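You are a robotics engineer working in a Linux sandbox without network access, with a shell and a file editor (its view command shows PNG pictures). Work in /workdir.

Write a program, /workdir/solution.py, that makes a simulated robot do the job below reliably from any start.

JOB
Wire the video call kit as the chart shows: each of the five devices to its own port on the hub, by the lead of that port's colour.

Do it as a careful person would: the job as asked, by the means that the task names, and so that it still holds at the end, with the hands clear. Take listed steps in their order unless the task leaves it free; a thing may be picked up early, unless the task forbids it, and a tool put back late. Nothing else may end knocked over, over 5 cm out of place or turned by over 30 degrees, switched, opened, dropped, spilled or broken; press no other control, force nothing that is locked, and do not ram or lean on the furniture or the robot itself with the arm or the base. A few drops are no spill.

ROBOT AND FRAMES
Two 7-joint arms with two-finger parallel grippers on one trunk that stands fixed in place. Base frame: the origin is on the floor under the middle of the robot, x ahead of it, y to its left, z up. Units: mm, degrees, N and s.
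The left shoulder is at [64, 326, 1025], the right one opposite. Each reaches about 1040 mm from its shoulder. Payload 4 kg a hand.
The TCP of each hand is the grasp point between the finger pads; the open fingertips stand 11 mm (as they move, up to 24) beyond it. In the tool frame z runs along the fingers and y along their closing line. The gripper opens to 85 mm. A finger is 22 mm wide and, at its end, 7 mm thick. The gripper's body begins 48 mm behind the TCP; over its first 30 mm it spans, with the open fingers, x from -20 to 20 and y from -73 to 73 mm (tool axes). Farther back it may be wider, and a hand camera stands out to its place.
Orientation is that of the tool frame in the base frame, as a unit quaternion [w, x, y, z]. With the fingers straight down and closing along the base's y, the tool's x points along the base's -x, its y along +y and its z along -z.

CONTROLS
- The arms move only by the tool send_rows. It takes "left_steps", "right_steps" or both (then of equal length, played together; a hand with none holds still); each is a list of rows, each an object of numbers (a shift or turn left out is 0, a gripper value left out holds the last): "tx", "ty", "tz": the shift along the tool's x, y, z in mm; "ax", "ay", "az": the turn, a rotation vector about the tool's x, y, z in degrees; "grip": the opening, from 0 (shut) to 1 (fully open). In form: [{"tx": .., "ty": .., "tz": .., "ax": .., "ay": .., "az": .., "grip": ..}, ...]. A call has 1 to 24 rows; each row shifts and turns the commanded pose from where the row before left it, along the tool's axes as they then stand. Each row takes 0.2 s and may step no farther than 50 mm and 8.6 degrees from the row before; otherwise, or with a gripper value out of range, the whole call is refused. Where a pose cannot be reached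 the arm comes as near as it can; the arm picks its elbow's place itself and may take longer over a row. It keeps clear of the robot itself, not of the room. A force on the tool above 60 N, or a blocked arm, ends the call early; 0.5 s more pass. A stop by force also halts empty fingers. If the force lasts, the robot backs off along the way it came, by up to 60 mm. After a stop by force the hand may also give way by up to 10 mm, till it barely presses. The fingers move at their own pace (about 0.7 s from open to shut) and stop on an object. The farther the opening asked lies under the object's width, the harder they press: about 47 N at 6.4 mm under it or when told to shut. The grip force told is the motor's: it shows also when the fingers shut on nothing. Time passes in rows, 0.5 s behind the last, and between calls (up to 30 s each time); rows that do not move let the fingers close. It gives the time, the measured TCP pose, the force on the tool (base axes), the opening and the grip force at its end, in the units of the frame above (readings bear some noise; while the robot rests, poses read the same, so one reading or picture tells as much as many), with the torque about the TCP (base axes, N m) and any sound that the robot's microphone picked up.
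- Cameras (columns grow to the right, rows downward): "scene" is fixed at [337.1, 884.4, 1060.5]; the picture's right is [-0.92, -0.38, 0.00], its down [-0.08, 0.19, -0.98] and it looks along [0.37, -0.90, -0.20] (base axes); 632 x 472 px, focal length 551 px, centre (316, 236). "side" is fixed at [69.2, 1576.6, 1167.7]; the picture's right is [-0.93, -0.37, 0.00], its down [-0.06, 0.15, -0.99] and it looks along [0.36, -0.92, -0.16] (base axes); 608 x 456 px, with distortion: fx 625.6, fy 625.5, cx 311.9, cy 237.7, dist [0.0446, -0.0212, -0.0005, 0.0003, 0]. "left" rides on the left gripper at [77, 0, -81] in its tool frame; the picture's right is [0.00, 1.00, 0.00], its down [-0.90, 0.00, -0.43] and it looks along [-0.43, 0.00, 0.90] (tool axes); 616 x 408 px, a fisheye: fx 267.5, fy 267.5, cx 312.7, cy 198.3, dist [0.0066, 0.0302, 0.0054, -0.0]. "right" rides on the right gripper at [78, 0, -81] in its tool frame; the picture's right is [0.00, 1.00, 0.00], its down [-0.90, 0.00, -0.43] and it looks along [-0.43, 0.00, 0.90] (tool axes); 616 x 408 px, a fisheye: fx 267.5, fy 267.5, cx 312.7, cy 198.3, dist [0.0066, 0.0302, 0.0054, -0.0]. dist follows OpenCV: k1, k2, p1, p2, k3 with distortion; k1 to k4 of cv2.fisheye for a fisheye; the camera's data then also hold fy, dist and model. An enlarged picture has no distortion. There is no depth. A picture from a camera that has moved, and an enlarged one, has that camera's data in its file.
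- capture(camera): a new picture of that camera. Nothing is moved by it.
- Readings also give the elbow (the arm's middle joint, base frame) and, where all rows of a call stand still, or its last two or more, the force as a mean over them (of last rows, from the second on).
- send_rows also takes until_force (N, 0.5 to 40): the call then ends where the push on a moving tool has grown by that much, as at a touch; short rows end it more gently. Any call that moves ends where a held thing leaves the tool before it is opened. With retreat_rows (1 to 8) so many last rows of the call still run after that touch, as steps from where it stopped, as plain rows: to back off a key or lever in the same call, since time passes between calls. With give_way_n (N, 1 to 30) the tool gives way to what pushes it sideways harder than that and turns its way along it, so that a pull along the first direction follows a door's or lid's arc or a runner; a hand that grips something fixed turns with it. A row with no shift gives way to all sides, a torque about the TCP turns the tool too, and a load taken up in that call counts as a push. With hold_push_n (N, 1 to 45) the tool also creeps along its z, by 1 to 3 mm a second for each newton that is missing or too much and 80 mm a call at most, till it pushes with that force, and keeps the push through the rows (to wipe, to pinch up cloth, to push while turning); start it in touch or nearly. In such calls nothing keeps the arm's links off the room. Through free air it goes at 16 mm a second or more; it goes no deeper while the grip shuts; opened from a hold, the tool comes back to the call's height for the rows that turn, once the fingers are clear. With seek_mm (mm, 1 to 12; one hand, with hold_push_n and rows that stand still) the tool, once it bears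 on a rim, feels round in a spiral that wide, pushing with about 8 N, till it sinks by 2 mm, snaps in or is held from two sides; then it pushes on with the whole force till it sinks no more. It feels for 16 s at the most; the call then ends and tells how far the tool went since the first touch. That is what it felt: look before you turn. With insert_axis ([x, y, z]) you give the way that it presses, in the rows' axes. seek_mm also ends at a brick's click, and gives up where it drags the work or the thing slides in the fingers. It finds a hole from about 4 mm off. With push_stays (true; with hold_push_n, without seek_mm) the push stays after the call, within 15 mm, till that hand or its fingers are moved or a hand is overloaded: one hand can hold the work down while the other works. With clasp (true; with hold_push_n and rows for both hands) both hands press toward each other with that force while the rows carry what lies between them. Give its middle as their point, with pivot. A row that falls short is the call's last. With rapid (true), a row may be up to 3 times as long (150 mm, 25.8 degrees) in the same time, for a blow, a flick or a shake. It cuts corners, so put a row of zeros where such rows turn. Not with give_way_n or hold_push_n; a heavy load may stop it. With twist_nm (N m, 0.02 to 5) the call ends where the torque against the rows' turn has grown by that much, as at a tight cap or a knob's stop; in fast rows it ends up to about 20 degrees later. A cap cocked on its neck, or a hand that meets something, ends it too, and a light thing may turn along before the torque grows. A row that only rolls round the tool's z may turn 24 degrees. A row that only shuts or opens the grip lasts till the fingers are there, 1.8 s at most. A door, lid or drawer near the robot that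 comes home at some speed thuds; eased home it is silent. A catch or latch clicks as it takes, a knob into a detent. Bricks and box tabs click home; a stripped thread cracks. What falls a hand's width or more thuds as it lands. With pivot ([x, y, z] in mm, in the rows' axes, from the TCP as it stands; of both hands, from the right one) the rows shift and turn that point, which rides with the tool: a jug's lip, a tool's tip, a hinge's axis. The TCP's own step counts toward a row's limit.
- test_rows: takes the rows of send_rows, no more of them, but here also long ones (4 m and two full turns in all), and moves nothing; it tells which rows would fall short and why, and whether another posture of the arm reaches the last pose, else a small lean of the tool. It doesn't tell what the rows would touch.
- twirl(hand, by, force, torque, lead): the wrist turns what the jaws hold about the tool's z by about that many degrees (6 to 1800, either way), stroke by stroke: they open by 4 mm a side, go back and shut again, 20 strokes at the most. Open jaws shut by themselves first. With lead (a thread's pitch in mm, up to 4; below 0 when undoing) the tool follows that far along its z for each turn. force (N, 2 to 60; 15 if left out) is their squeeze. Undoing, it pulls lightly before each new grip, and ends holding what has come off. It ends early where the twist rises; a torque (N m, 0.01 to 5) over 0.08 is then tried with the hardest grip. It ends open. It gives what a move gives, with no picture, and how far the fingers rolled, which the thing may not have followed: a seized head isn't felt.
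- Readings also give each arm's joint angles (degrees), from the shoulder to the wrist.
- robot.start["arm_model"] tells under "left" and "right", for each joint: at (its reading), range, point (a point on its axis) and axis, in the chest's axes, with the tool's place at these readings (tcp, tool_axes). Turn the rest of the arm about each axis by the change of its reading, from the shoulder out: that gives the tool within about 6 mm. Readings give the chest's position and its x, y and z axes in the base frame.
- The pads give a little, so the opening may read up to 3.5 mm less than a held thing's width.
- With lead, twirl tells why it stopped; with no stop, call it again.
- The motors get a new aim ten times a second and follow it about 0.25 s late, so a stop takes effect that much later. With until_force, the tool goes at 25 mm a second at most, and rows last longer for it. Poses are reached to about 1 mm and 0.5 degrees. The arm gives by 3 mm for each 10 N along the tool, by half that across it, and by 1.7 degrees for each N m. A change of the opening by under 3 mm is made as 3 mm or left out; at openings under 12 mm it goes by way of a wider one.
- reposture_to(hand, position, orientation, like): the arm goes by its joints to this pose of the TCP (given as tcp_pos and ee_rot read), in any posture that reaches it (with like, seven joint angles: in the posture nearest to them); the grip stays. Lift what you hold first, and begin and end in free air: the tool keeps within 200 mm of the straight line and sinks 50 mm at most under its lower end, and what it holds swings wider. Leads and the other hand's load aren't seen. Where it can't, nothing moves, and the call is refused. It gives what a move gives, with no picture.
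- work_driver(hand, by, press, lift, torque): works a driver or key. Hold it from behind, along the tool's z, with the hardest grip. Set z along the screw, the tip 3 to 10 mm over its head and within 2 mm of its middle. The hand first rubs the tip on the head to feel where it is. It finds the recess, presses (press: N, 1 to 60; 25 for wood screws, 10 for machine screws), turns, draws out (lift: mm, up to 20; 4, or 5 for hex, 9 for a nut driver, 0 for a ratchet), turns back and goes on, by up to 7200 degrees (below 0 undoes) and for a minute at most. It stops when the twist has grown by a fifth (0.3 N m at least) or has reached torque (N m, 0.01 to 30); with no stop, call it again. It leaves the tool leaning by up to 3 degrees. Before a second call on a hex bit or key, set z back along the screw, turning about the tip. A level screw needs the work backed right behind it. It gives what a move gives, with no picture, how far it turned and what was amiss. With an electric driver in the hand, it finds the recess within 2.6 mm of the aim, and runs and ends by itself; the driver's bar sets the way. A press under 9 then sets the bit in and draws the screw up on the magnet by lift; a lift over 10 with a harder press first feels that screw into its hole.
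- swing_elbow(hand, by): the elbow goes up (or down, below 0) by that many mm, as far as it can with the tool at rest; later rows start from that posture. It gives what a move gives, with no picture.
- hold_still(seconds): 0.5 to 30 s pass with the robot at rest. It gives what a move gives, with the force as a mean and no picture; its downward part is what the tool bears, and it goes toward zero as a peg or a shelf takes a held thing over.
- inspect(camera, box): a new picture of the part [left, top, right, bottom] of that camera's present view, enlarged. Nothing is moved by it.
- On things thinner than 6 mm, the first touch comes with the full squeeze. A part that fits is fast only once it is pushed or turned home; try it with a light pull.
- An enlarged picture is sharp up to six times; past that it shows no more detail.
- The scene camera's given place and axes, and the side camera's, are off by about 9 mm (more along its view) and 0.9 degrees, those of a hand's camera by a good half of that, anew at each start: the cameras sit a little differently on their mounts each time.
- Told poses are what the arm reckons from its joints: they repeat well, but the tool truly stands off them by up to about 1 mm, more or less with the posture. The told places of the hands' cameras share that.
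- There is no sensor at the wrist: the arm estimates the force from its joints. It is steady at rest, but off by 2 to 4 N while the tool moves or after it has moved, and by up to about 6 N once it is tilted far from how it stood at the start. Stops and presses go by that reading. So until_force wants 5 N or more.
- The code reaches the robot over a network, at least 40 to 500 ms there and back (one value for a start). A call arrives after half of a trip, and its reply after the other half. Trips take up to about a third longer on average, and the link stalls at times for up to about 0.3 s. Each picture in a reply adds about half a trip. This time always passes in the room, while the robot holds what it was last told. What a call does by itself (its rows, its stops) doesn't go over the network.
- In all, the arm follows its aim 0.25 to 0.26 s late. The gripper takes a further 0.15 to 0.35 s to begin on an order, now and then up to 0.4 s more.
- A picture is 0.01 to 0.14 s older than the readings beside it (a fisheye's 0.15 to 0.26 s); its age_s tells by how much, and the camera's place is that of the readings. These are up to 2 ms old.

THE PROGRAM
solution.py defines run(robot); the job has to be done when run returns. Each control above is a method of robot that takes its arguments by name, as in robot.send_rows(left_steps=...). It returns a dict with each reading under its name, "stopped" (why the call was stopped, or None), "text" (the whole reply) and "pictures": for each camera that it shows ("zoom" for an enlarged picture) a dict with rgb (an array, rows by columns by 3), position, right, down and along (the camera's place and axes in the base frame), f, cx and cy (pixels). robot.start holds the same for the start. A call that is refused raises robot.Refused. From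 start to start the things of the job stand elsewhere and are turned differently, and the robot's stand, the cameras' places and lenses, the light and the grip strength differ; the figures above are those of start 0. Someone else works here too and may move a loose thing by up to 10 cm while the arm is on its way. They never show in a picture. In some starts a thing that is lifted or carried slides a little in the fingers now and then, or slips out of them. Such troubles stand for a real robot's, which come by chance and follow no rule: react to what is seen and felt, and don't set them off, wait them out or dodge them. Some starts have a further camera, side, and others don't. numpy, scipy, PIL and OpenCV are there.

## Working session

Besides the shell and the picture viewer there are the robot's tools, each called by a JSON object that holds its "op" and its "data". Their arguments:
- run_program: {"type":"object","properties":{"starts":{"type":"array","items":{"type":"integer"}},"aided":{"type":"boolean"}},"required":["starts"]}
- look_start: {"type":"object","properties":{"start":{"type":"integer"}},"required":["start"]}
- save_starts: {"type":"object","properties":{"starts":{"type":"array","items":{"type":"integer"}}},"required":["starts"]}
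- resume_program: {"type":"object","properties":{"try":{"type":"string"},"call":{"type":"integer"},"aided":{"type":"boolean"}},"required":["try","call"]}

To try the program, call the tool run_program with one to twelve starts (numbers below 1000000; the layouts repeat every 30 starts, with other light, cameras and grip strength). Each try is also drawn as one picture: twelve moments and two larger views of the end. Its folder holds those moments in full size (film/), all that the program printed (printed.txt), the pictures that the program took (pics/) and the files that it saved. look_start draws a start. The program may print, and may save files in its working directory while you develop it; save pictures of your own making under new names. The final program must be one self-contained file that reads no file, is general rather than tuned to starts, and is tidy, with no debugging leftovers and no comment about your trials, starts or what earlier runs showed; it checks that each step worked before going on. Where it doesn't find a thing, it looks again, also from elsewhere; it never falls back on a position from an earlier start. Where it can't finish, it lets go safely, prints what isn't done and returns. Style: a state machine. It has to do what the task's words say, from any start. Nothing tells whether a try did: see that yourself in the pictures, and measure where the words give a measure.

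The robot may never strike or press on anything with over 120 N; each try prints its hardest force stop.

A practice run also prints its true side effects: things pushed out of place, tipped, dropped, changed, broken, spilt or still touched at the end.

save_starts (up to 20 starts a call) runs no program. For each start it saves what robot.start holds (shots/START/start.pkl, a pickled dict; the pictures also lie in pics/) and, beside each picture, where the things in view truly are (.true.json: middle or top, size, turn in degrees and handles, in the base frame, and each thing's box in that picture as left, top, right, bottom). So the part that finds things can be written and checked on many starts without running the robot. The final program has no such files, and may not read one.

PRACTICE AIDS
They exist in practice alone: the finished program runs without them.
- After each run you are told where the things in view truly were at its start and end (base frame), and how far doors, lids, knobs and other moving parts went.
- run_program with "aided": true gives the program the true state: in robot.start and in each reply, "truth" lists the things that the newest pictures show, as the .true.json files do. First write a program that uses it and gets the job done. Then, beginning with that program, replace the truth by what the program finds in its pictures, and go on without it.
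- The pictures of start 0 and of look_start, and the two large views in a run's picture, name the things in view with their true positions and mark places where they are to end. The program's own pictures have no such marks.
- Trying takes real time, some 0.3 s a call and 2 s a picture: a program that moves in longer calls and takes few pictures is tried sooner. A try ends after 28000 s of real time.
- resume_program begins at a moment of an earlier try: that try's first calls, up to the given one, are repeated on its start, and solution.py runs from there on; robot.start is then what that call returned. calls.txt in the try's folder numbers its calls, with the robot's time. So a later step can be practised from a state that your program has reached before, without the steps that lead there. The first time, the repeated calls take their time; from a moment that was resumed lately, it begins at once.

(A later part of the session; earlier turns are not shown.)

```bash
cd /workdir; cat src/p4_plan.py
```

```text
# ---------------------------------------------------------------- grips and clear spots

Grip = namedtuple("Grip", "position axes opening held cost")
BLOCKED = 30.0      # the cost from which on a grip is likely to catch another cord
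ARCH = 195.0        # how far from the faces a wired cord bows out


def in_gripper(points, opening, margin):
    """Which of these points of the tool frame lie within the outline of the hand and its camera."""
    x, y, z = points.T
    depths = [-200, -100, -80, -64, -40, -17, 11, TIP]
    half = opening / 2
    thick = np.interp(z, depths, [45, 45, 38, 20, 20, 19, 14, 11])
    wide = np.interp(z, depths, [45, 50, 62, 62 + half / 3, half + 42, half + 30, half + 14, half + 7.5])
    hand = (np.abs(x) < thick + margin) & (np.abs(y) < wide + margin) & (z < TIP)
    return hand | ((x > 0) & (x < 102 + margin) & (np.abs(y) < 25 + margin) & (z < -56 + margin))


def lowest_tip(position, axes, opening):
    return (position + grid([-11, 11], [-1, 1], [TIP]) * [1, opening / 2 + 7.5, 1] @ axes.T)[:, 2].min()


def sag(axes, opening, width):
    """By how much a leaning hand has to sink for its lower fingertip to stay down as it shuts."""
    return abs(axes[2, 1]) * (opening - width) / 2


def bite(held):
    """How far the fingertips reach past a held plug's shoulders, on the side where they do so least."""
    shape = held.shape
    shoulder = np.array([0, shape.width / 2, shape.height / 2 - 2]) * (shape.kind != "round")
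    edges = [held.at(np.outer(np.arange(-13, 14), X) + shoulder * [1, side, 1]) for side in (-1, 1)]
    return min(np.where(np.abs(edge[:, 0]) < 11, TIP - edge[:, 2], 0).max() for edge in edges)


def squared(held):
    """The held plug as the closing pads leave it: midway between them and in line with them."""
    nose = unit(held.axes[:, 0] * [1, 0, 1])
    swing = Rotation.from_rotvec(np.cross(held.axes[:, 0], nose)).as_matrix()
    return Plug(held.shape, held.position * [1, 0, 1], swing @ held.axes)


class Scene:
    """The kit and the loose plugs, with the pictures that show the cords."""

    def __init__(self, kit, views, plugs):
        self.kit, self.views, self.plugs = kit, views, plugs

    def fronts(self, place):
        """Points on the kit's fronts, and on the plugs in them, near this place."""
        kit = self.kit
        ys = np.arange(kit.ports[0].place[1] - 75, kit.ports[-1].place[1] + 60, 8)
        feet = np.array([kit.spot(0, y) for y in ys if abs(y - place[1]) < 220]).reshape(-1, 3)
        points = [feet + height * Z for height in np.arange(6, KIT_HEIGHT, 6)] + [feet - 7 * kit.inward]
        return np.concatenate(points + [self.body(port.plug) for port in kit.ports
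                                        if port.plug and np.linalg.norm(port.plug.position - place) > 10])

    @staticmethod
    def body(plug):
        size = [1, plug.shape.width, plug.shape.height]
        return plug.at(grid(np.arange(-20, 21, 5), [-0.5, 0.5], [-0.3, 0.5]) * size)

    def cords(self, plug):
        """Points on other leads near this plug: those that lie on the table, and raised ones."""
        views = [view for view in self.views if view.sees(plug.position)]
        colours = [colour for colour in COLOURS if colour != plug.colour]
        nose = plug.at(grid([BODY / 2 - 1, BODY / 2 + plug.shape.nose + 2], [-8, 8], [-6, 6]))

        def on_leads(points):
            found = covered(views, points, [colour for colour in colours if colour != "white"])
            pale = np.flatnonzero(covered(views, points, ["white"])) if "white" in colours else []
            if len(pale):    # bare metal looks much like the white lead
                found[pale] |= ~np.any([v.within(v.silhouette(nose), points[pale]) for v in views], 0)
            return found

        level = self.kit.table + CORD / 2
        around = grid(np.arange(-30, 21, 2), np.arange(-40, 41, 2), [0]) @ turn(plug.yaw * Z).T
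        low = around + [*plug.position[:2], level]
        high = np.concatenate([low + height * Z for height in range(6, 50, 6)])
        high = high[on_leads(high)]
        if len(high):
            eye = views[0].position
            high = high[~on_leads(eye + (high - eye) * ((level - eye[2]) / (high[:, 2:] - eye[2])))]
        return low[on_leads(low)], high

    def grips(self, plug):
        """The ways to take a plug or cord by its sides without striking anything, the best first."""
        shape = plug.shape
        solids = np.concatenate([self.fronts(plug.position)] + [
            self.body(other) for other in self.plugs if np.linalg.norm(other.position - plug.position) > 10])
        solids = solids[np.linalg.norm(solids - plug.position, axis=1) < 190]
        low, high = self.cords(plug)
        floor = max(self.kit.table, plug.position[2] - shape.height / 2 - (6 if shape.kind == "cord" else 3))
        low = low[low[:, 2] > floor - 8]
        grips = []
        for cost, axes, back, opening in stances(plug):
            position = plug.at(-back * X) - TIP * axes[:, 2]
            position += axes[:, 2] * (floor - lowest_tip(position, axes, opening)) / axes[2, 2]
            held = plug.held(position + sag(axes, opening, shape.width) * axes[:, 2], axes)
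            shallow = max(5 - bite(held), 0) * (shape.kind != "cord")
            if shallow > 3.5 or in_gripper((solids - position) @ axes, opening, 2.5).any():
                continue
            cost += 2 * shallow ** 2
            x, y, _ = np.abs((low - position) @ axes).T
            pinched = (x < 13) & (y < opening / 2 - 1) & (y > shape.width / 2 + 1)
            trodden = (x < 13) & (y < opening / 2 + 9)
            cost += 2 * pinched.sum() + (2 if shape.kind == "cord" else 0.15) * trodden.sum()
            raised = (high - position) @ axes
            raised = np.abs(raised[in_gripper(raised, opening, 1)])
            cost += 0.1 * len(raised) + 2 * (raised[:, 1] < opening / 2).sum()
            grips.append(Grip(position, axes, opening, squared(held), cost))
        return sorted(grips, key=lambda grip: grip.cost)

    def clutter(self, spot, colour):
        """The share of the table round this spot that isn't seen bare, this lead apart."""
        points = spot + grid(np.arange(-40, 41, 4), np.arange(-52, 53, 4), [0])
        seen = np.array([view.sees(points, 2) for view in self.views])
        bare = np.array([sum(view.sample(view.maps[name], points[None])[0] for name in ("table", colour))
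                         for view in self.views]) > 0.5
        near = np.exp(-0.5 * (np.linalg.norm(points - spot, axis=1) / 30) ** 2)
        return 1 - float(np.average((bare & seen).sum(0) / np.maximum(seen.sum(0), 1), weights=near))

    def pinches(self, colour):
        """Pieces of this lead's cord that lie by themselves on the table."""
        kit = self.kit
        ys = np.arange(kit.ports[0].place[1] - 150, kit.ports[-1].place[1] + 200, 3)
        points = kit.spot(0, 0, CORD / 2) + grid(np.arange(-215, -10, 3), ys, [0]) @ kit.axes.T
        tried, pieces = [], []
        for point in points[covered(self.views, points, [colour])]:
            if all(np.linalg.norm(point - other) > 18 for other in tried):
                tried.append(point)
                pieces.append(cord_at(self.views, colour, point))
        return [piece for piece in pieces if piece]

    def cover(self, colour, plug):
        """How likely this lead, once wired, lies in the way of a grip on that plug."""
        first, second = (port.place[1] for port in self.kit.pair(colour))
        arch = np.array([self.kit.spot(ARCH * (1 - abs(2 * share - 1)) ** 0.45, first + share * (second - first))
                         for share in np.linspace(0, 1, 81)])
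        return np.exp(-0.5 * (np.linalg.norm(arch - plug.position, axis=1).min() / 45) ** 2)


def stances(plug):
    """How the hand may stand to a plug or cord: cost, axes, how far back on it, and opening."""
    if plug.shape.kind == "cord":
        for yaw, lean in product((0, 180), (0, 7, -7)):
            yield abs(lean) / 2, tool_axes(plug.yaw + yaw, 0, lean), 0, 16
        return
    square = plug.shape.kind != "round"
    roll = np.clip(plug.roll, -30, 30) * square
    for tilt, lean, back, (spare, twist) in product((15, 8, 25, 33), (0, 7, -7, 14, -14), (2, 6, 10),
                                                    ((12, 0), (5, 0), (12, 15), (12, -15))):
        cost = ((tilt - 13) ** 2 / 35 + (back - 2) ** 2 / 12 + 3 * (spare < 12) + abs(twist) / 3
                + ((lean + roll - plug.roll) ** 2 / 12 if square else lean ** 2 / 49))
        yield cost, tool_axes(plug.yaw + twist, tilt + plug.pitch, lean + roll), back, plug.shape.width + spare


# ---------------------------------------------------------------- routes
# A route is a list of tool poses from a grip on. The way to the last one is felt, and ends in touch.

def placing(held, position, axes):
    """The tool's pose that puts the held thing at this pose."""
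    tool = axes @ held.axes.T
    return position - tool @ held.position, tool


def before(kit, place, held, standoff):
    """The tool's pose that holds the plug straight before this place, so far off."""
    if held.shape.kind == "round":
        side = unit(np.cross(-Z, held.axes[:, 0]))
        held = Plug(held.shape, held.position, np.array([held.axes[:, 0], side, np.cross(held.axes[:, 0], side)]).T)
    return placing(held, place - (standoff + BODY / 2 + held.shape.nose) * kit.inward, kit.axes)


def standoff(held):
    """From how far off the camera sees the port's frame clear of the held plug's body."""
    tilt = np.degrees(np.arcsin(held.axes[2, 0]))
    return max(32, 20 * np.tan(np.radians(min(tilt + 43, 77))) - held.shape.nose)


def drawn_back(position, axes, distance=90):
    return position - distance * axes[:, 2], axes


def lifted(grip):
    return drawn_back(grip.position, grip.axes)


def way_in(arm, kit, grip, flipped):
    """The way down to a grip: a pose in free air, one to look from the side, one above it; or None."""
    for distance, height, way in product((110, 90), (100, 60), (110, -110, 60, -60)):
        above, axes = drawn_back(grip.position, grip.axes, distance)
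        aside = above + 45 * Z - way * np.sign(axes[:, 1] @ kit.inward) * axes[:, 1]
        poses = [(aside + height * Z, axes), (aside, axes), (above, axes)]
        if (way > 0 or kit.gap(aside) > 70) and arm.can_follow(poses, flipped):
            return poses
    return None


def to_port(kit, port, grip):
    position, axes = before(kit, port.place, grip.held, standoff(grip.held))
    return [lifted(grip), (position - 15 * kit.inward + 50 * Z, axes), (position, axes),
            before(kit, port.place, grip.held, -30)]


def relayed(kit, landing, route, grip):
    """The route, but first the whole lead is lifted clear of the others and its free plug laid down.

    On the way up the hand turns ahead before it tilts, which keeps the wrist from going straight.
    """
    start, *arrival = route(grip)
    ahead, upright = (kit.axes @ tool_axes(0, tilt) for tilt in (np.degrees(np.arccos(-grip.axes[2, 2])), 70))
    touch = landing + (kit.cord(grip.held.colour) + 50) * Z + 25 * kit.inward - upright @ grip.held.position
    top, onward = touch + 60 * Z, unit((arrival[0][0] - touch) * [1, 1, 0])
    overhead = np.array([top[0], grip.position[1], top[2]])
    return [start, (0.7 * start[0] + 0.3 * overhead, ahead), (overhead, upright), (top, upright),
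            (touch, upright), (touch + 110 * (onward - Z), upright), *arrival]


def to_spot(spot, yaw, roll, grip):
    """Lay the plug on the table; rolled over far enough, it topples onto its broad side."""
    height = grip.held.shape.height / 2 + 8 * (roll != 0)
    position, axes = placing(grip.held, spot + height * Z, turn(yaw * Z) @ turn(roll * X))
    return [lifted(grip), *((position + over * Z, axes) for over in (85, 20, -10))]


def by_cord(spot, ahead, length, grip):
    """Draw a plug to the spot by its cord, which is held so far from it; it lies that way ahead."""
    along = grip.axes @ grip.held.axes[:, 0]
    axes = turn(wrap(heading(ahead) - heading(along)) * Z) @ grip.axes
    position = spot - (length + 10) * ahead - axes @ grip.held.position
    height = min(length + 45, 110) * Z
    return [(grip.position + height, grip.axes), (position + 60 * ahead + height, axes),
            (position + 25 * Z, axes), (position - 4 * Z, axes)]


def first_reachable(arm, kit, grips, route, wrists=None):
    """The first of these grips that the arm can get to and carry through, with the wrist's way; or None."""
    tried = set()
    for grip in grips:
        if grip.axes.tobytes() not in tried:
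            tried.add(grip.axes.tobytes())
            poses = [(grip.position, grip.axes), *route(grip)]
            poses.append(drawn_back(*poses[-1], 70))
            for flipped in wrists or (arm.side < 0, arm.side > 0):
                if arm.can_follow(poses, flipped) and way_in(arm, kit, grip, flipped):
                    return grip, flipped
    return None


# ---------------------------------------------------------------- choosing the next move

Plan = namedtuple("Plan", "cost kind arm flipped plug grip route source port")
TOPPLE = 52.0       # the roll from which a plug on its narrow side falls on its broad side


def count_near(plug, others):
    return sum(other.colour == plug.colour and np.linalg.norm(other.position - plug.position) < 12
               for other in others)


def cheapest(entries, count=None):
    return sorted(entries, key=lambda entry: entry[0])[:count]


class Planner:
    """Lists the moves that are possible: wiring a plug, or making one fit to be wired."""

    def __init__(self, scene, arms, barred=(), tried=()):
        self.scene, self.kit, self.arms, self.barred, self.tried = scene, scene.kit, arms, barred, tried
        self.grips = {plug: self.grips_on(plug) for plug in scene.plugs}
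        self.usable = [plug for plug, grips in self.grips.items() if grips and grips[0].cost < BLOCKED]

    def grips_on(self, plug):
        return [] if count_near(plug, self.barred) else self.scene.grips(plug)

    def plans(self, failures):
        found, hindrances = [], self.hindrances()
        for colour in COLOURS:
            free = [port for port in self.kit.pair(colour) if not port.wired]
            lead = [plug for plug in self.scene.plugs if plug.colour == colour]
            plans = [plan for port in free for plan in self.wirings(lead, port)]
            free = [port for port in free if not port.plug]
            if free and (failures[colour, "wire"] > 1 or not any(plan.grip.cost < BLOCKED / 2 for plan in plans)):
                plans += self.remedies(lead, free, failures[colour, "move"])
            urgency = hindrances[colour] - 25 * (len(lead) == 1) if len(free) == 2 else -30
            for plan in plans:
                setbacks = failures[colour, plan.kind] + count_near(plan.plug, self.tried)
                held_back = 100 * failures[plan.plug.colour, "clear"]
                found.append(plan._replace(cost=plan.cost + urgency + 8 * setbacks + held_back))
        return sorted(found, key=lambda plan: plan.cost)

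    def hindrances(self):
        """For each lead not yet begun, how much harder the rest of the job gets if it comes first."""
        waiting = [colour for colour in COLOURS if not any(port.plug for port in self.kit.pair(colour))]
        plugs = [plug for plug in self.scene.plugs if plug.colour in waiting]
        ease = {plug: max([0.3] + [1 - grip.cost / (2 * BLOCKED) for grip in self.grips[plug][:1]]) for plug in plugs}
        spared = {(colour, plug): 1 - self.scene.cover(colour, plug) for colour, plug in product(waiting, plugs)}

        def merit(order):
            return sum(max([0] + [ease[plug] * np.prod([spared[earlier, plug] for earlier in order[:number]])
                                  for plug in plugs if plug.colour == colour])
                       for number, colour in enumerate(order))

        merits = {colour: max(merit(order) for order in permutations(waiting) if order[0] == colour)
                  for colour in waiting}
        return Counter({colour: 60 * (max(merits.values()) - value) for colour, value in merits.items()})

    def best(self, kind, plug, grips, routes, source=None, port=None):
        """For each arm, the plan by the first of these routes (cost, route) that it can follow."""
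        for arm in self.arms:
            if not any(arm.spare_reach(grip.position, grip.axes) > 12 for grip in grips):
                continue
            for cost, route in routes:
                way = first_reachable(arm, self.kit, grips, route)
                if way:
                    grip, flipped = way
                    strain = 6 * ramp(arm.spare_reach(*route(grip)[-1]), 150, 30)
                    yield Plan(cost + grip.cost + strain, kind, arm, flipped, plug, grip, route, source, port)
                    break

    def serves(self, spot, port):
        """Whether one arm reaches both this spot and the port."""
        return any(arm.spare_reach(port.place, tool_axes(0, 25)) > 40
                   and arm.spare_reach(spot + TIP * Z, tool_axes()) > 70 for arm in self.arms)

    def spots(self, colour, ys, goal):
        """Spots for a plug on the free table with their costs, the best first; those tried before cost more."""
        tried = [plug.position for plug in self.tried if plug.colour == colour and plug.shape.kind != "cord"]
        entries = []
        for gap, y in product((85, 105, 125, 145), ys):
            spot = self.kit.spot(gap, y)
            stale = sum(np.exp(-(np.linalg.norm(spot - place) / 70) ** 2) for place in tried)
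            entries.append((abs(y - goal) / 40 + abs(gap - 120) / 20 + 100 * self.scene.clutter(spot, colour)
                            + 5 * stale, spot))
        return cheapest(entries)

    # ---- wiring

    def wirings(self, lead, port):
        direct = partial(to_port, self.kit, port)
        if port.plug:
            yield from self.best("replug", port.plug, self.grips_on(port.plug), [(-30, direct)], port, port)
            return
        anchored = self.kit.mate(port).plug is not None
        relays = [] if anchored else self.relays(port)
        for plug in lead:
            if plug.shape.kind != "on side":
                routes = [(0, direct)] if anchored else [
                    (self.grips[other][0].cost, direct) for other in lead if self.can_stay(other, plug, port)]
                yield from self.best("wire", plug, self.grips[plug], routes + relays, port=port)

    def can_stay(self, other, plug, port):
        """Whether the other plug can lie where it is meanwhile, and the cord ends without a loop."""
        kit, mate = self.kit, self.kit.mate(port)
        on_left = (plug.position - other.position) @ plug.axes[:, 1] > 0
        return (other is not plug and other in self.usable and on_left == (port.place[1] > mate.place[1])
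                and np.linalg.norm(other.position - port.place) < kit.cord(port.colour) - 90
                and np.linalg.norm((other.position - port.place + 50 * kit.inward)[:2]) > 60
                and any(first_reachable(arm, kit, self.grips[other], partial(to_port, kit, mate))
                        for arm in self.arms))

    def relays(self, port):
        """Routes to this port that first lay the lead's other plug on a clear spot, with their costs."""
        mate = self.kit.mate(port)
        way = np.sign(port.place[1] - mate.place[1])
        ys = port.place[1] - way * np.arange(60, self.kit.cord(port.colour) - 100, 25)
        return [(cost + 10, partial(relayed, self.kit, spot, partial(to_port, self.kit, port)))
                for cost, spot in self.spots(port.colour, ys, mate.place[1]) if self.serves(spot, mate)][:12]

    # ---- making a lead fit to be wired

    def remedies(self, lead, free, attempt):
        """Plans that lay a plug of this lead anew, or that take another lead off it."""
        for plug in lead:
            if plug in self.usable:
                grips = self.grips[plug][:30]
                routes = self.layings(plug, grips[0].held, self.better_spots(free, plug.position, 200), attempt)
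                if len(free) == 2:
                    routes = self.shiftings(plug, grips[0].held, free) + [(cost + 15, route) for cost, route in routes]
                yield from self.best("move", plug, grips, [(cost + 25, route) for cost, route in routes])
        if lead or len(free) == 2:
            yield from self.pulls(lead, free)
        if len(free) == 1:
            mate = self.kit.mate(free[0])
            bother = 25 if any(plug.shape.kind == "on side" for plug in lead) else 45
            routes = [(cost + bother, route) for cost, route in self.relays(mate)]
            yield from self.best("replug", mate.plug, self.grips_on(mate.plug), routes, mate, mate)
        if not any(plug in self.usable for plug in lead):
            yield from self.clearings(lead, free[0].colour)

    def better_spots(self, free, place, span):
        """Clear spots within a span of this place for a loose plug, toward its ports and within its cord."""
        kit, colour = self.kit, free[0].colour
        arm = max(self.arms, key=lambda arm: arm.spare_reach(place, tool_axes()))
        ys = np.arange(kit.ports[0].place[1] - 100, kit.ports[-1].place[1] + 70, 25)
        goal = np.mean([port.place[1] for port in free])
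        return cheapest([(cost + 15 * (not any(self.serves(spot, port) for port in free)), spot)
                         for cost, spot in self.spots(colour, ys[np.abs(ys - place[1]) < span], goal)
                         if arm.spare_reach(spot + TIP * Z, tool_axes()) > 40
                         and (len(free) == 2 or np.linalg.norm(spot - kit.mate(free[0]).place) < kit.cord(colour) - 80)], 8)

    def has_room(self, held, spot, yaw, roll):
        position, axes = placing(held, spot + 8 * Z, turn(yaw * Z) @ turn(roll * X))
        return not in_gripper((self.scene.fronts(spot) - position) @ axes, 35, 10).any()

    def layings(self, plug, held, spots, attempt=0):
        """Routes that lay this plug on one of these spots, broad side down, with their costs.

        A plug that is turned out of line with its cord springs back instead of toppling.
        """
        rolls = [0] if held.shape.kind != "on side" else [TOPPLE, -TOPPLE] if attempt % 2 else [-TOPPLE, TOPPLE]
        return cheapest([(cost + abs(wrap(yaw - plug.yaw)) / (4 if roll else 15) + 10 * (roll != rolls[0]),
                          partial(to_spot, spot, yaw, roll))
                         for (cost, spot), yaw, roll in product(spots, range(-90, 91, 30), rolls)
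                         if self.has_room(held, spot, yaw, roll)], 20)

    def shiftings(self, plug, held, free):
        """Routes that lift a loose lead by this plug and lay it out straight, with their costs."""
        kit, routes, on_side = self.kit, [], held.shape.kind == "on side"
        for (cost, spot), way in product(self.better_spots(free, plug.position, 400), (1, -1)):
            landing = kit.spot(110, spot[1] - way * (kit.cord(plug.colour) - 130))
            cost += (100 if on_side else 30) * self.scene.clutter(landing, plug.colour)
            for yaw in (90, 60):
                stance = spot, way * yaw, -way * TOPPLE * on_side
                if kit.ports[0].place[1] - 30 < landing[1] < kit.ports[-1].place[1] + 50 \
                        and self.has_room(held, *stance):
                    routes.append((cost + 2 * (yaw < 90), partial(relayed, kit, landing, partial(to_spot, *stance))))
        return cheapest(routes, 16)

    def pulls(self, lead, free):
        """Ways to draw a plug that can't be taken, or wasn't found, into the open by its cord."""
        kit, colour = self.kit, free[0].colour
        anchor = kit.mate(free[0]).place if len(free) == 1 else None
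        bother = 40 if any(plug in self.usable and plug.shape.kind != "on side" for plug in lead) else 25
        pieces = []
        for piece in self.scene.pinches(colour):
            way = min((plug.position - piece.position for plug in lead), key=np.linalg.norm,
                      default=100 * piece.axes[:, 0])
            if np.linalg.norm(way) > 40 and not count_near(piece, [*self.barred, *self.tried]):
                pieces.append((np.linalg.norm(way), piece, np.sign(way @ piece.axes[:, 0])))
        count = 0
        for length, piece, sense in cheapest(pieces):
            piece = piece.nudged(np.array([0, 0, 0, 0, 0, 180 * (sense < 0)]))
            grips = [grip for grip in self.scene.grips(piece) if grip.cost < BLOCKED / 2]
            if not grips:
                continue
            routes = []
            for cost, spot in self.better_spots(free, piece.position, 200):
                side = piece.axes[1, 0] if anchor is None else spot[1] - anchor[1]
                ahead = np.sign(side) * kit.axes[:, 1]
                overhang = np.clip(kit.gap(spot) + min(length, 110) - 190, 0, None)    # should the plug swing out
                routes.append((cost + bother + length / 15 + overhang / 8, partial(by_cord, spot, ahead, length)))
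            yield from self.best("pull", piece, grips, cheapest(routes))
            count += 1
            if count == 3:
                return

    def clearings(self, lead, colour):
        """Ways to unplug another lead that lies over a plug of this one, and to lay it aside."""
        for port, plug in product(self.kit.ports, lead):
            here, there = port.place[1], self.kit.mate(port).place[1]
            cover = self.scene.cover(port.colour, plug)
            nearer = abs(plug.position[1] - here) < abs(plug.position[1] - there)
            if port.colour != colour and port.wired and self.kit.mate(port).wired and nearer and cover > 0.4:
                grips, way = self.grips_on(port.plug), np.sign(there - here)
                spots = self.spots(port.colour, there + way * np.arange(-100, 151, 25), there)
                routes = self.layings(port.plug, grips[0].held, spots[::2][:12]) if grips else []
                yield from self.best("clear", port.plug, grips,
                                     [(cost + 110 - 30 * cover, route) for cost, route in routes], port)
```

```bash
cd /workdir; cat src/p5_job.py
```

```text
# ---------------------------------------------------------------- the job

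class State(Enum):
    FIND_KIT = auto()
    CALIBRATE = auto()
    SURVEY = auto()
    CHOOSE = auto()
    LOOK = auto()
    GRASP = auto()
    UNPLUG = auto()
    CARRY = auto()
    AIM = auto()
    ENTER = auto()
    PRESS = auto()
    BACK_OFF = auto()
    RELEASE = auto()
    SET_DOWN = auto()
    LET_GO = auto()
    FINISH = auto()
    DONE = auto()


TRAVEL_HEIGHT = 1040.0
MOST_MOVES, MOST_FAULTS = 60, 6
GIVE = 0.4       # by which the hand yields, unseen by its readings, at a light touch
SEARCH = [(0, 0, 0), (0, 0, 0), (0, 2.5, 4), (0, -2.5, -4), (2, 0, -6), (-2, 0, 6)]   # left, up, roll


class Job:
    """Each state is a method that does one step, checks it, and returns the next state."""

    def __init__(self, robot):
        self.arms = [Arm(robot, name, robot.start) for name in ("left", "right")]
        self.sightings, self.kit, self.bare = [], None, {}
        self.scene, self.plan = None, None
        self.barred, self.tried = [], []    # what can't be taken in this scene; what was ever tried
        self.target, self.held, self.hole = None, None, None
        self.moves, self.tries, self.searches, self.faults, self.failures = 0, 0, 0, 0, Counter()

    def run(self, state=State.FIND_KIT):
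        while state is not State.DONE:
            log("==", state.name); tag(state.name)  #DEV
            try:
                state = getattr(self, state.name.lower())()
            except Exception as error:
                import traceback; log("FAULT", traceback.format_exc())  #DEV
                print(f"The step {state.name} broke off: {error!r}")
                state = self.after_fault(state)

    def after_fault(self, state):
        """Put down what is held and look again; after several faults, stop."""
        self.faults += 1
        if state is State.FINISH:
            return State.DONE
        if self.held and state is not State.LET_GO:
            return State.LET_GO
        return State.SURVEY if self.kit and self.faults < MOST_FAULTS else State.FINISH

    # ---- getting about

    def rise(self, arm):
        """Get clear of the table and the kit, as a move by the joints may sag."""
        if arm.aim[0][2] < TRAVEL_HEIGHT - 60:
            clear, axes = drawn_back(*arm.aim)
            arm.move((clear, axes), (np.array([min(clear[0], 600), clear[1], TRAVEL_HEIGHT]), axes))
        for _ in range(3):
            if arm.aim[0][2] < TRAVEL_HEIGHT - 60:
                arm.swing_up(TRAVEL_HEIGHT)

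    def park(self, arm):
        position = np.array([450.0, 480 * arm.side, TRAVEL_HEIGHT])
        if np.linalg.norm(arm.aim[0] - position) > 20:
            self.rise(arm)
            arm.jump(position, tool_axes(0, 15), arm.side < 0) or arm.jump(position, tool_axes(0, 15))

    def take_turn(self, arm):
        """Only one arm is over the table at a time."""
        self.park(next(other for other in self.arms if other is not arm))

    def look_at(self, arm, points):
        """A picture of these points, with its colours told apart."""
        view = arm.look(points)
        return view and paint(view, self.bare[arm])

    # ---- the kit

    def sight(self, arm, target, half, axes, distance, pitch=0.0):
        self.take_turn(arm)
        if arm.jump(arm.facing(target, axes, distance, pitch), axes, arm.side < 0):
            told = arm.zoom(target + grid([0], [-half, 0, half], [-45, 45]))
            self.sightings += find_frames(arm, told, target) if told else []

    def find_kit(self):
        """Look along the table for the ten ports, and again from elsewhere while one is missing."""
        self.park(self.arms[1])
        passes = [(700, 30, 0), (700, 45, 120), (780, 15, 0), (620, 30, 120), (780, 45, 60)]
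        for x, tilt, offset in passes:
            for y in np.arange(640, -600, -220) - offset:
                target = self.kit.spot(0, y, PORT_HEIGHT) if self.kit else np.array([x, y, 780.0])
                self.sight(self.arms[int(y < 60)], target, 150, tool_axes(0, tilt), 350)
            if len(self.sightings) > 3:
                self.kit = Kit(self.arms, self.sightings)
                if self.kit.complete:
                    return State.CALIBRATE
        self.kit = None
        return State.FINISH

    def calibrate(self):
        """See the hub from many sides, and the fingers, to learn how each camera sits."""
        ys = np.array([port.place[1] for port in self.kit.ports])
        pads = []
        for arm in self.arms[::-1]:
            hub = self.kit.spot(0, np.median(ys) + 20 * arm.side, PORT_HEIGHT)
            for yaw, tilt, lean, distance, pitch in ((0, 30, 0, 520, 0), (0, 10, -30, 280, 0),
                                                     (-40, 30, 0, 280, 0), (40, 30, 0, 280, 0),
                                                     (0, 15, 20, 280, 0), (0, 20, 0, 210, 15)):
                axes = tool_axes(yaw, tilt, lean * arm.side)
                self.sight(arm, hub, min(115, 0.35 * distance), axes, distance, pitch)
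            self.rise(arm)
            arm.grip(FULL_OPENING)
            if arm.jump(self.kit.spot(150, hub[1] + 300 * arm.side, 260), tool_axes(), arm.side < 0):
                position, axes = arm.pose
                pads.append((arm, arm.pose, arm.opening,
                             arm.zoom(position + grid([11], [-58, 58], [-40, 35]) @ axes.T)))
            arm.grip(40)
        Kit(self.arms, self.sightings)
        self.kit = Kit(self.arms, self.sightings, [mark for pad in pads for mark in find_pads(*pad)])
        dump("kit", dict(ports=[(p.colour, p.place) for p in self.kit.ports], axes=self.kit.axes))  #DEV
        return State.SURVEY if self.kit.complete else State.FINISH

    # ---- choosing

    def survey(self):
        """Picture the table from above and find the loose plugs."""
        kit, views = self.kit, []
        first, last = kit.ports[0].place[1], kit.ports[-1].place[1]
        stops = list(enumerate(np.linspace(first + 15, last + 60, 4)))
        if np.linalg.norm(self.arms[0].aim[0][:2] - [450, 480]) > 20:
            stops.reverse()
        for number, y in stops:
            arm, axes = self.arms[int(y < 0)], tool_axes(0, 5)
            self.take_turn(arm)
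            self.rise(arm)
            eye = kit.spot(195 - 70 * ((number + self.searches) % 2), y + 25 * (self.searches % 3), 360)
            position = eye - arm.camera(np.zeros(3), axes).position
            if not any(arm.jump(position - nearer * X, axes, flipped)
                       for flipped, nearer in product((arm.side < 0, arm.side > 0), (0, 35, 70))):
                continue
            for side in (-1, 1):
                view = arm.look(np.array([kit.spot(gap, y + side * way)
                                          for gap, way in product((-15, 125, 265), (-15, 290))]))
                bare = table_colour(view, kit.spot(0, y) + grid(np.arange(-210, -15, 7), np.arange(-300, 300, 7), [0]))
                if bare is not None:
                    self.bare[arm] = bare
                if arm in self.bare:
                    views.append(paint(view, self.bare[arm]))
        low, high = kit.spot(260, first - 200)[:2], kit.spot(0, last + 260)[:2]
        self.check_seats(views)
        plugs = []
        for colour in COLOURS:
            seated = [port.plug for port in kit.pair(colour) if port.plug]
            if len(seated) < 2:
                found = find_plugs(views, colour, low, high, kit.table, seated)
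                plugs += [plug for plug in found if kit.gap(plug.position) > 0][:2 - len(seated)]
        for plug in plugs: log("plug", plug.colour, plug.shape.kind, plug.position, "yaw %.0f pitch %.0f score %.2f" % (plug.yaw, plug.pitch, plug.score))  #DEV
        dump("scene", dict(plugs=[(tuple(p.shape), p.position, p.axes, p.score) for p in plugs], wired=[p.wired for p in kit.ports]))  #DEV
        self.scene, self.barred = Scene(kit, views, plugs), []
        return State.CHOOSE

    def check_seats(self, views):
        """A port stays wired while its plug is seen home, unless one was heard to come loose."""
        wired = [port for port in self.kit.ports if port.wired]
        for port in self.kit.ports:
            seeing = [view for view in views if view.sees(self.kit.seat(port).position, 15)]
            if seeing:
                port.plug = plug_in(self.kit, port, seeing)
                port.wired &= port.plug is not None and self.kit.gap(port.plug.position) < BODY / 2 + 4
        if any([arm.heard("pop") for arm in self.arms]) and all(port.wired for port in wired):
            for port in self.kit.pair(self.plan.plug.colour):
                port.wired = False
        for port in self.kit.ports: (port in wired) != port.wired and log("UNWIRED", port.colour, port.place[1], port.plug and port.plug.position)  #DEV

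    def choose(self):
        if all(port.wired for port in self.kit.ports) or self.moves >= MOST_MOVES:
            return State.FINISH
        if max(arm.readings["time"] for arm in self.arms) > 4500: return State.FINISH  #DEV
        options = Planner(self.scene, list(self.bare), self.barred, self.tried).plans(self.failures)
        for p in options[:4]: log("plan", p.kind, p.arm.name[0], p.plug.colour, p.plug.shape.kind, p.plug.position[:2].round(), "->", p.port and round(p.port.place[1]), route_args(p.route), "grip %.1f" % p.grip.cost, "cost %.1f" % p.cost)  #DEV
        if not options:
            self.searches += 1
            return State.SURVEY if self.searches < 3 else State.FINISH
        self.plan, self.target = options[0], options[0].plug
        self.moves += 1
        return State.LOOK

    def give_up(self):
        """Count this move as failed, so that the planner turns to others in time."""
        self.failures[self.plan.plug.colour, self.plan.kind] += 1
        self.tried.append(self.target)
        self.held = None
        return State.SURVEY

    # ---- taking a plug

    def look(self):
        """Look closely at the chosen plug from two places, and plan the grip anew."""
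        _, _, arm, flipped, plug, grip, route, source, _ = self.plan
        self.take_turn(arm)
        self.rise(arm)
        start, *stops = way_in(arm, self.kit, grip, flipped)
        if not arm.jump(*start, flipped):
            log("barred", "no way in")  #DEV
            self.barred.append(plug)
            return State.CHOOSE
        if source:
            return State.GRASP if arm.move(stops[-1], opening=grip.opening) else self.give_up()
        views = [arm.move(pose, opening=grip.opening)
                 and self.look_at(arm, plug.position + grid([-55, 55], [-55, 55], [0])) for pose in stops]
        seen = self.close_look(plug, views) if all(views) else None
        if seen is None:
            return self.give_up()
        if seen.shape != plug.shape:
            self.scene.plugs[self.scene.plugs.index(plug)] = seen
            return State.CHOOSE
        way = first_reachable(arm, self.kit, Scene(self.kit, views, self.scene.plugs).grips(seen), route, [flipped])
        if way is None or way[0].cost > BLOCKED + 15 * self.failures[plug.colour, "pull"] + 30 * self.searches:
            log("barred", way and way[0].cost)  #DEV
            self.barred.append(plug)
            return State.CHOOSE
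        self.plan = self.plan._replace(plug=seen, grip=way[0])
        log("grip", way[0].opening, way[0].held.position, "tilt %.0f lean %.0f" % tuple(np.degrees(np.arcsin(way[0].held.axes[2, :2]))), "cost %.1f" % way[0].cost)  #DEV
        return State.GRASP

    def close_look(self, plug, views):
        """The plug or piece of cord as these close pictures show it; None if it isn't there."""
        if plug.shape.kind == "cord":
            seen = cord_over(views, plug.colour, plug.position)
            log('cord', seen and seen.position)  #DEV
            return seen and seen.nudged(np.array([0, 0, 0, 0, 0, 180 * (seen.axes[:, 0] @ plug.axes[:, 0] < 0)]))
        fits = [Plug(shape, plug.position, plug.axes).fit(views, (10, 10, 6, 10, 10, 20))
                for shape in lying(plug.colour)]
        seen = max(fits, key=likelihood)
        log("close", seen.shape.kind, seen.position, "yaw %.1f pitch %.1f roll %.1f" % (seen.yaw, seen.pitch, np.degrees(np.arcsin(seen.axes[2, 1]))), [np.round(f.scores, 2).tolist() for f in fits])  #DEV
        if seen.score < 0.5:
            return None
        if seen.shape.kind == "on side" and abs(seen.roll) > 52:
            return Plug(SHAPES[plug.colour], seen.position, seen.axes @ turn(-90 * np.sign(seen.roll) * X))
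        level = self.kit.table + seen.shape.height / 2
        if abs(seen.position[2] - level) < 2.2 and abs(seen.pitch) < 5:
            flat = Plug(seen.shape, np.array([*seen.position[:2], level]), turn(seen.yaw * Z))
            flat = flat.fit(views, (3, 3, 0.05, 0.2, 0.1, 5), (2, 1.5))
            return flat if flat.score > seen.score - 0.15 else seen
        return seen

    def grasp(self):
        """Feel down to the table, shut the fingers, and check the grip."""
        arm, plug, grip = self.plan.arm, self.plan.plug, self.plan.grip
        down = grip.axes[:, 2]
        arm.move((grip.position - 70 * down, grip.axes), opening=grip.opening)
        arm.move((grip.position - 22 * down, grip.axes), step=15)
        on_table = lowest_tip(grip.position, grip.axes, grip.opening) < self.kit.table + 0.5
        touched = not arm.move((grip.position + 7 * on_table * down, grip.axes), step=2.5, until_force=6)
        short = (grip.position - arm.pose[0]) @ down
        log("touch", touched, "short %.1f" % short)  #DEV
        if short < 6:
            felt = lowest_tip(*arm.pose, grip.opening) - self.kit.table
            if touched and abs(felt) < 2.2 and abs(plug.pitch) < 0.5:
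                plug = Plug(plug.shape, plug.position + felt * Z, plug.axes)
            arm.shift((sag(grip.axes, grip.opening, plug.shape.width) - touched) * down)
            width = arm.grip(0)
            self.held = squared(plug.held(*arm.pose))
            if self.check_grip(width):
                self.tries = 0
                return State.UNPLUG if self.plan.source else State.CARRY
            arm.grip(grip.opening)
        arm.shift(-60 * down, step=15)
        return self.give_up()

    def check_grip(self, width):
        """The width tells whether the thing is held, and which way up; a picture tells just where."""
        held = self.held
        log("width", width)  #DEV
        if held.shape.kind == "cord":
            return self.holding() and width < CORD + 1.5
        shape = min(lying(held.colour), key=lambda shape: abs(width - shape.width))
        if not -1.5 < width - shape.width < 1.8:
            return False
        self.held = Plug(shape, held.position + (shape.height - held.shape.height) / 2 * held.axes[:, 2], held.axes)
        if not self.plan.source:
            self.held = self.see_held((5, 3, 0.2, 4, 0.3, 3))[0] or self.held
        return True

    def see_held(self, spread):
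        """The plug as seen between the fingers (None if it isn't there), and the picture."""
        arm = self.plan.arm
        position, axes = arm.pose
        expected = self.held.carried(position, axes)
        view = self.look_at(arm, expected.at(grid([-32, 36 + standoff(self.held)], [-20, 20], [-8, 8])))
        view.blind = [view.silhouette(position + grid([-11, 11], side * (arm.opening / 2 + np.array([-0.5, 7])),
                                                      [-14, TIP]) @ axes.T) for side in (-1, 1)]
        seen = expected.fit([view], spread, (3, 2, 1.5, 1.5))
        def show(name, p): log(name, p.colour, np.round(np.r_[(p.position - expected.position) @ expected.axes, turn_between(expected.axes, p.axes)], 1).tolist(), "tip", ((p.tip - expected.tip) @ expected.axes).round(1), "score %.2f" % p.score, "w", arm.opening)  #DEV
        show("held", seen)  #DEV
        for slide in (0, 9, -9):
            if seen.score < 0.9:
                slid = expected.nudged(slide * np.eye(6)[0]).fit([view], (6, 3, 4, 6, 15, 4))
                seen = slid if slid.score > seen.score + 0.1 + 0.1 * (slide != 0) else seen
        show("wide", seen)  #DEV
        dump("held", dict(shape=tuple(seen.shape), position=expected.position, axes=expected.axes))  #DEV
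        return seen.held(position, axes) if seen.score > 0.33 else None, view

    def holding(self):
        return self.plan.arm.opening > max(self.held.shape.width - 4, 0.15)

    def unplug(self):
        """Draw the held plug straight out of its port."""
        arm, port = self.plan.arm, self.plan.source
        arm.shift(-(self.held.shape.nose + 32) * self.kit.inward, step=3)
        if not arm.arrived(8):
            return State.RELEASE
        port.wired &= not arm.heard("pop")
        if not self.holding():
            arm.grip(40)
            return self.give_up()
        self.plan = self.plan._replace(grip=self.plan.grip._replace(position=arm.aim[0]))
        return State.CARRY

    def carry(self):
        """Follow the route up to its last stretch, feeling for a cord that catches."""
        plan, arm = self.plan, self.plan.arm
        askew = plan.kind == "wire" and abs(arm.opening - self.held.shape.width) > 1.05
        if askew or self.held.shape != plan.plug.shape:
            return State.SET_DOWN
        arrived = arm.haul(plan.route(plan.grip._replace(held=self.held))[:-1], 16)
        if not self.holding():
            log("LOST")  #DEV
            arm.grip(40)
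            return self.give_up()
        if not arrived:
            log("STOPPED", arm.readings["stopped"])  #DEV
            return State.SET_DOWN
        return State.AIM if plan.port else State.LET_GO

    # ---- plugging in

    def nose_at(self, point, rotation=(0, 0, 0)):
        """The tool's pose with the held plug's tip at this point, turned about it from straight."""
        position, axes = before(self.kit, point, self.held, 0)
        swing = turn(self.kit.axes @ rotation)
        return point + swing @ (position - point), swing @ axes

    def tip(self):
        return self.held.carried(*self.plan.arm.pose).tip

    def depth(self):
        return -self.kit.gap(self.tip())

    def snapped(self):
        self.plan.port.wired = self.plan.arm.heard("snap")
        return self.plan.port.wired

    def aim(self):
        """Find the plug and the hole in one picture; a touch beside the hole tells the tip's distance."""
        arm, port, inward = self.plan.arm, self.plan.port, self.kit.inward
        arm.move(self.nose_at(port.place - standoff(self.held) * inward), step=10)
        pose = arm.pose
        seen, view = self.see_held((3, 3, 1, 4, 0.3, 3))
        if seen is None:
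            return State.SET_DOWN
        hole = find_hole(view, port)
        self.held, self.hole = seen, port.place if hole is None else hole
        beside = self.hole + 7 * self.kit.axes[:, 1]
        arm.move(self.nose_at(beside - 12 * inward), step=10)
        arm.move(self.nose_at(beside + 24 * inward), step=1.5, until_force=7)
        short = self.depth() - GIVE
        arm.shift(-8 * inward, step=4)
        seen = self.held.carried(*pose)
        ray = seen.tip - view.position
        moved = Plug(seen.shape, seen.position - short * ray / (ray @ inward), seen.axes)
        gauged = moved.fit([view], (0.1, 1, 10, 3, 20, 2), (3, 2, 1.5, 1.5), (BODY / 2 + seen.shape.nose) * X)
        log("gauge", port.colour, "short %.1f" % short, "hole", None if hole is None else np.round(hole - port.place, 2).tolist(), "tip", (gauged.tip - seen.tip).round(1), "turn", turn_between(seen.axes, gauged.axes).round(1), "score %.2f" % gauged.score)  #DEV
        dump("gauged", dict(shape=tuple(seen.shape), position=gauged.position, axes=gauged.axes))  #DEV
        if abs(short) > 10:
            self.tries += 3
            return State.BACK_OFF
        self.held = gauged.held(*pose)
        return State.ENTER

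    def enter(self):
        """Bring the nose to the hole till it touches lightly."""
        arm, inward = self.plan.arm, self.kit.inward
        left, up, roll = SEARCH[self.tries]
        self.held = self.held.nudged(np.array([0, 0, 0, roll, 0, 0]))
        arm.settle(self.nose_at(self.hole + self.kit.axes @ [-4, left, up]), step=5)
        arm.heard("snap")
        arm.shift((self.held.shape.nose + 12) * inward, step=1.5, until_force=8)
        log("ENTER", self.held.colour, self.tries, "depth %.1f" % self.depth(), "off", np.round(self.tip() - self.hole, 1)[1:], arm.force)  #DEV
        return State.PRESS if self.depth() > -2 else State.BACK_OFF

    def press(self):
        """Push harder and harder till the plug snaps home, rocking it and keeping it straight."""
        arm, inward = self.plan.arm, self.kit.inward
        point, straighten, idle = self.tip(), np.zeros(3), arm.force @ inward + 2.5
        for number in range(14):
            if self.snapped():
                return State.RELEASE
            push, depth = idle - arm.force @ inward, self.depth()
            bearable = 15 if depth < 2 else 30 if depth < 5 else min(37 + 6 * self.tries, 48)
            astray = np.linalg.norm(np.cross(self.tip() - self.hole, inward)) > 6
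            if (number > 1 and push > bearable) or depth > self.held.shape.nose + 8 or astray or not self.holding():
                break
            point = point + (5 if push < 30 else 2.5) * inward
            rocking = [np.array([5, 0, 0]), np.array([0, 4, 0]), np.array([4, 0, 3])][number % 3] * (number > 0)
            arm.move(*(self.nose_at(point, straighten + share * rocking) for share in (1, 1, -1, -1, 0, 0)), step=8)
            askew = self.kit.axes.T @ arm.pose[1] @ turn_between(arm.pose[1], self.nose_at(point)[1])
            straighten = np.clip(straighten + askew, -6, 6)
            log("PRESS", self.held.colour, number, "depth %.1f" % self.depth(), "off", np.round(self.tip() - self.hole, 1)[1:], "askew", askew, arm.force, arm.sounds)  #DEV
        return State.BACK_OFF

    def back_off(self):
        """Ease the push, at which a plug may still snap home; else draw it out and try again.

        One that sticks is let go, to be taken anew with a straight grip.
        """
        arm = self.plan.arm
        arm.move(self.nose_at(self.tip() - 2 * self.kit.inward), step=4)
        if self.snapped() or not arm.shift(-(max(self.depth(), 0) + 8) * self.kit.inward, step=4, until_force=32):
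            return State.RELEASE
        if arm.heard("pop"):
            arm.shift(-15 * self.kit.inward, step=4)
        if not self.holding():
            return self.give_up()
        self.tries += 1
        return State.AIM if self.tries < len(SEARCH) else State.SET_DOWN

    def release(self):
        """Let go, draw back, and see that the plug sits against the face."""
        arm, port = self.plan.arm, self.plan.port or self.plan.source
        arm.move(self.nose_at(self.tip() - 2 * self.kit.inward), step=4)
        arm.grip(self.held.shape.width + 9)
        arm.shift(-60 * arm.aim[1][:, 2], step=12)
        seat = self.kit.seat(port)
        view = self.look_at(arm, seat.at(grid([-35, 25], [-25, 25], [-12, 12])))
        port.plug = plug_in(self.kit, port, [view])
        port.wired &= port.plug is not None
        log("SEAT", port.colour, port.plug and (np.round(port.plug.position - seat.position, 2).tolist(), "score %.2f" % port.plug.score))  #DEV
        if not port.wired or self.plan.source:
            return self.give_up()
        self.held, self.searches = None, 0
        for kind in ("wire", "move", "pull"):
            del self.failures[port.colour, kind]
        return State.SURVEY

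    # ---- putting down

    def set_down(self):
        """Take the held plug to a clear spot instead of where it was to go."""
        plan, arm = self.plan, self.plan.arm
        if not self.holding():
            return self.give_up()
        position, axes = arm.aim
        height = position[2] - self.kit.table
        here = Grip(position + 60 * (height > 100) * axes[:, 2], axes, 0, self.held, 0)
        now = Plug(self.held.shape, self.held.carried(position, axes).position, plan.plug.axes)
        free = [port for port in self.kit.pair(now.colour) if not port.plug or port is plan.source]
        planner = Planner(self.scene, [arm], tried=self.tried)
        spots = planner.better_spots(free, now.position, 200)
        routes = planner.layings(now, self.held, spots, self.failures[now.colour, "move"])
        if len(free) == 2 and height > self.kit.cord(now.colour) - 50:    # the whole lead hangs from the hand
            routes = planner.shiftings(now, self.held, free) + routes
        for _, route in routes:
            if arm.can_follow([arm.aim, *route(here)], arm.flipped):
                log("lay", route_args(route))  #DEV
                arm.haul(route(here)[:-1], 14)
                break
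        return State.LET_GO

    def let_go(self):
        """Feel down till the table bears the plug, open, and draw back."""
        arm = self.plan.arm
        height = self.held.carried(*arm.pose).position[2] - self.kit.table
        arm.shift(-(height + 4) * Z, step=3, until_force=6)
        arm.shift(Z)
        arm.grip(self.held.shape.width + 10)
        arm.shift(-60 * arm.aim[1][:, 2], step=12)
        return self.give_up()

    def finish(self):
        for arm in self.arms:
            self.park(arm)
        if self.kit is None:
            print("Not done: the ten ports were not found, so nothing is wired.")
        for colour in COLOURS if self.kit else ():
            missing = sum(not port.wired for port in self.kit.pair(colour))
            if missing:
                print(f"Not done: {missing} of the {colour} lead's plugs are not in their ports.")
        return State.DONE


def run(robot):
    Job(robot).run()
```

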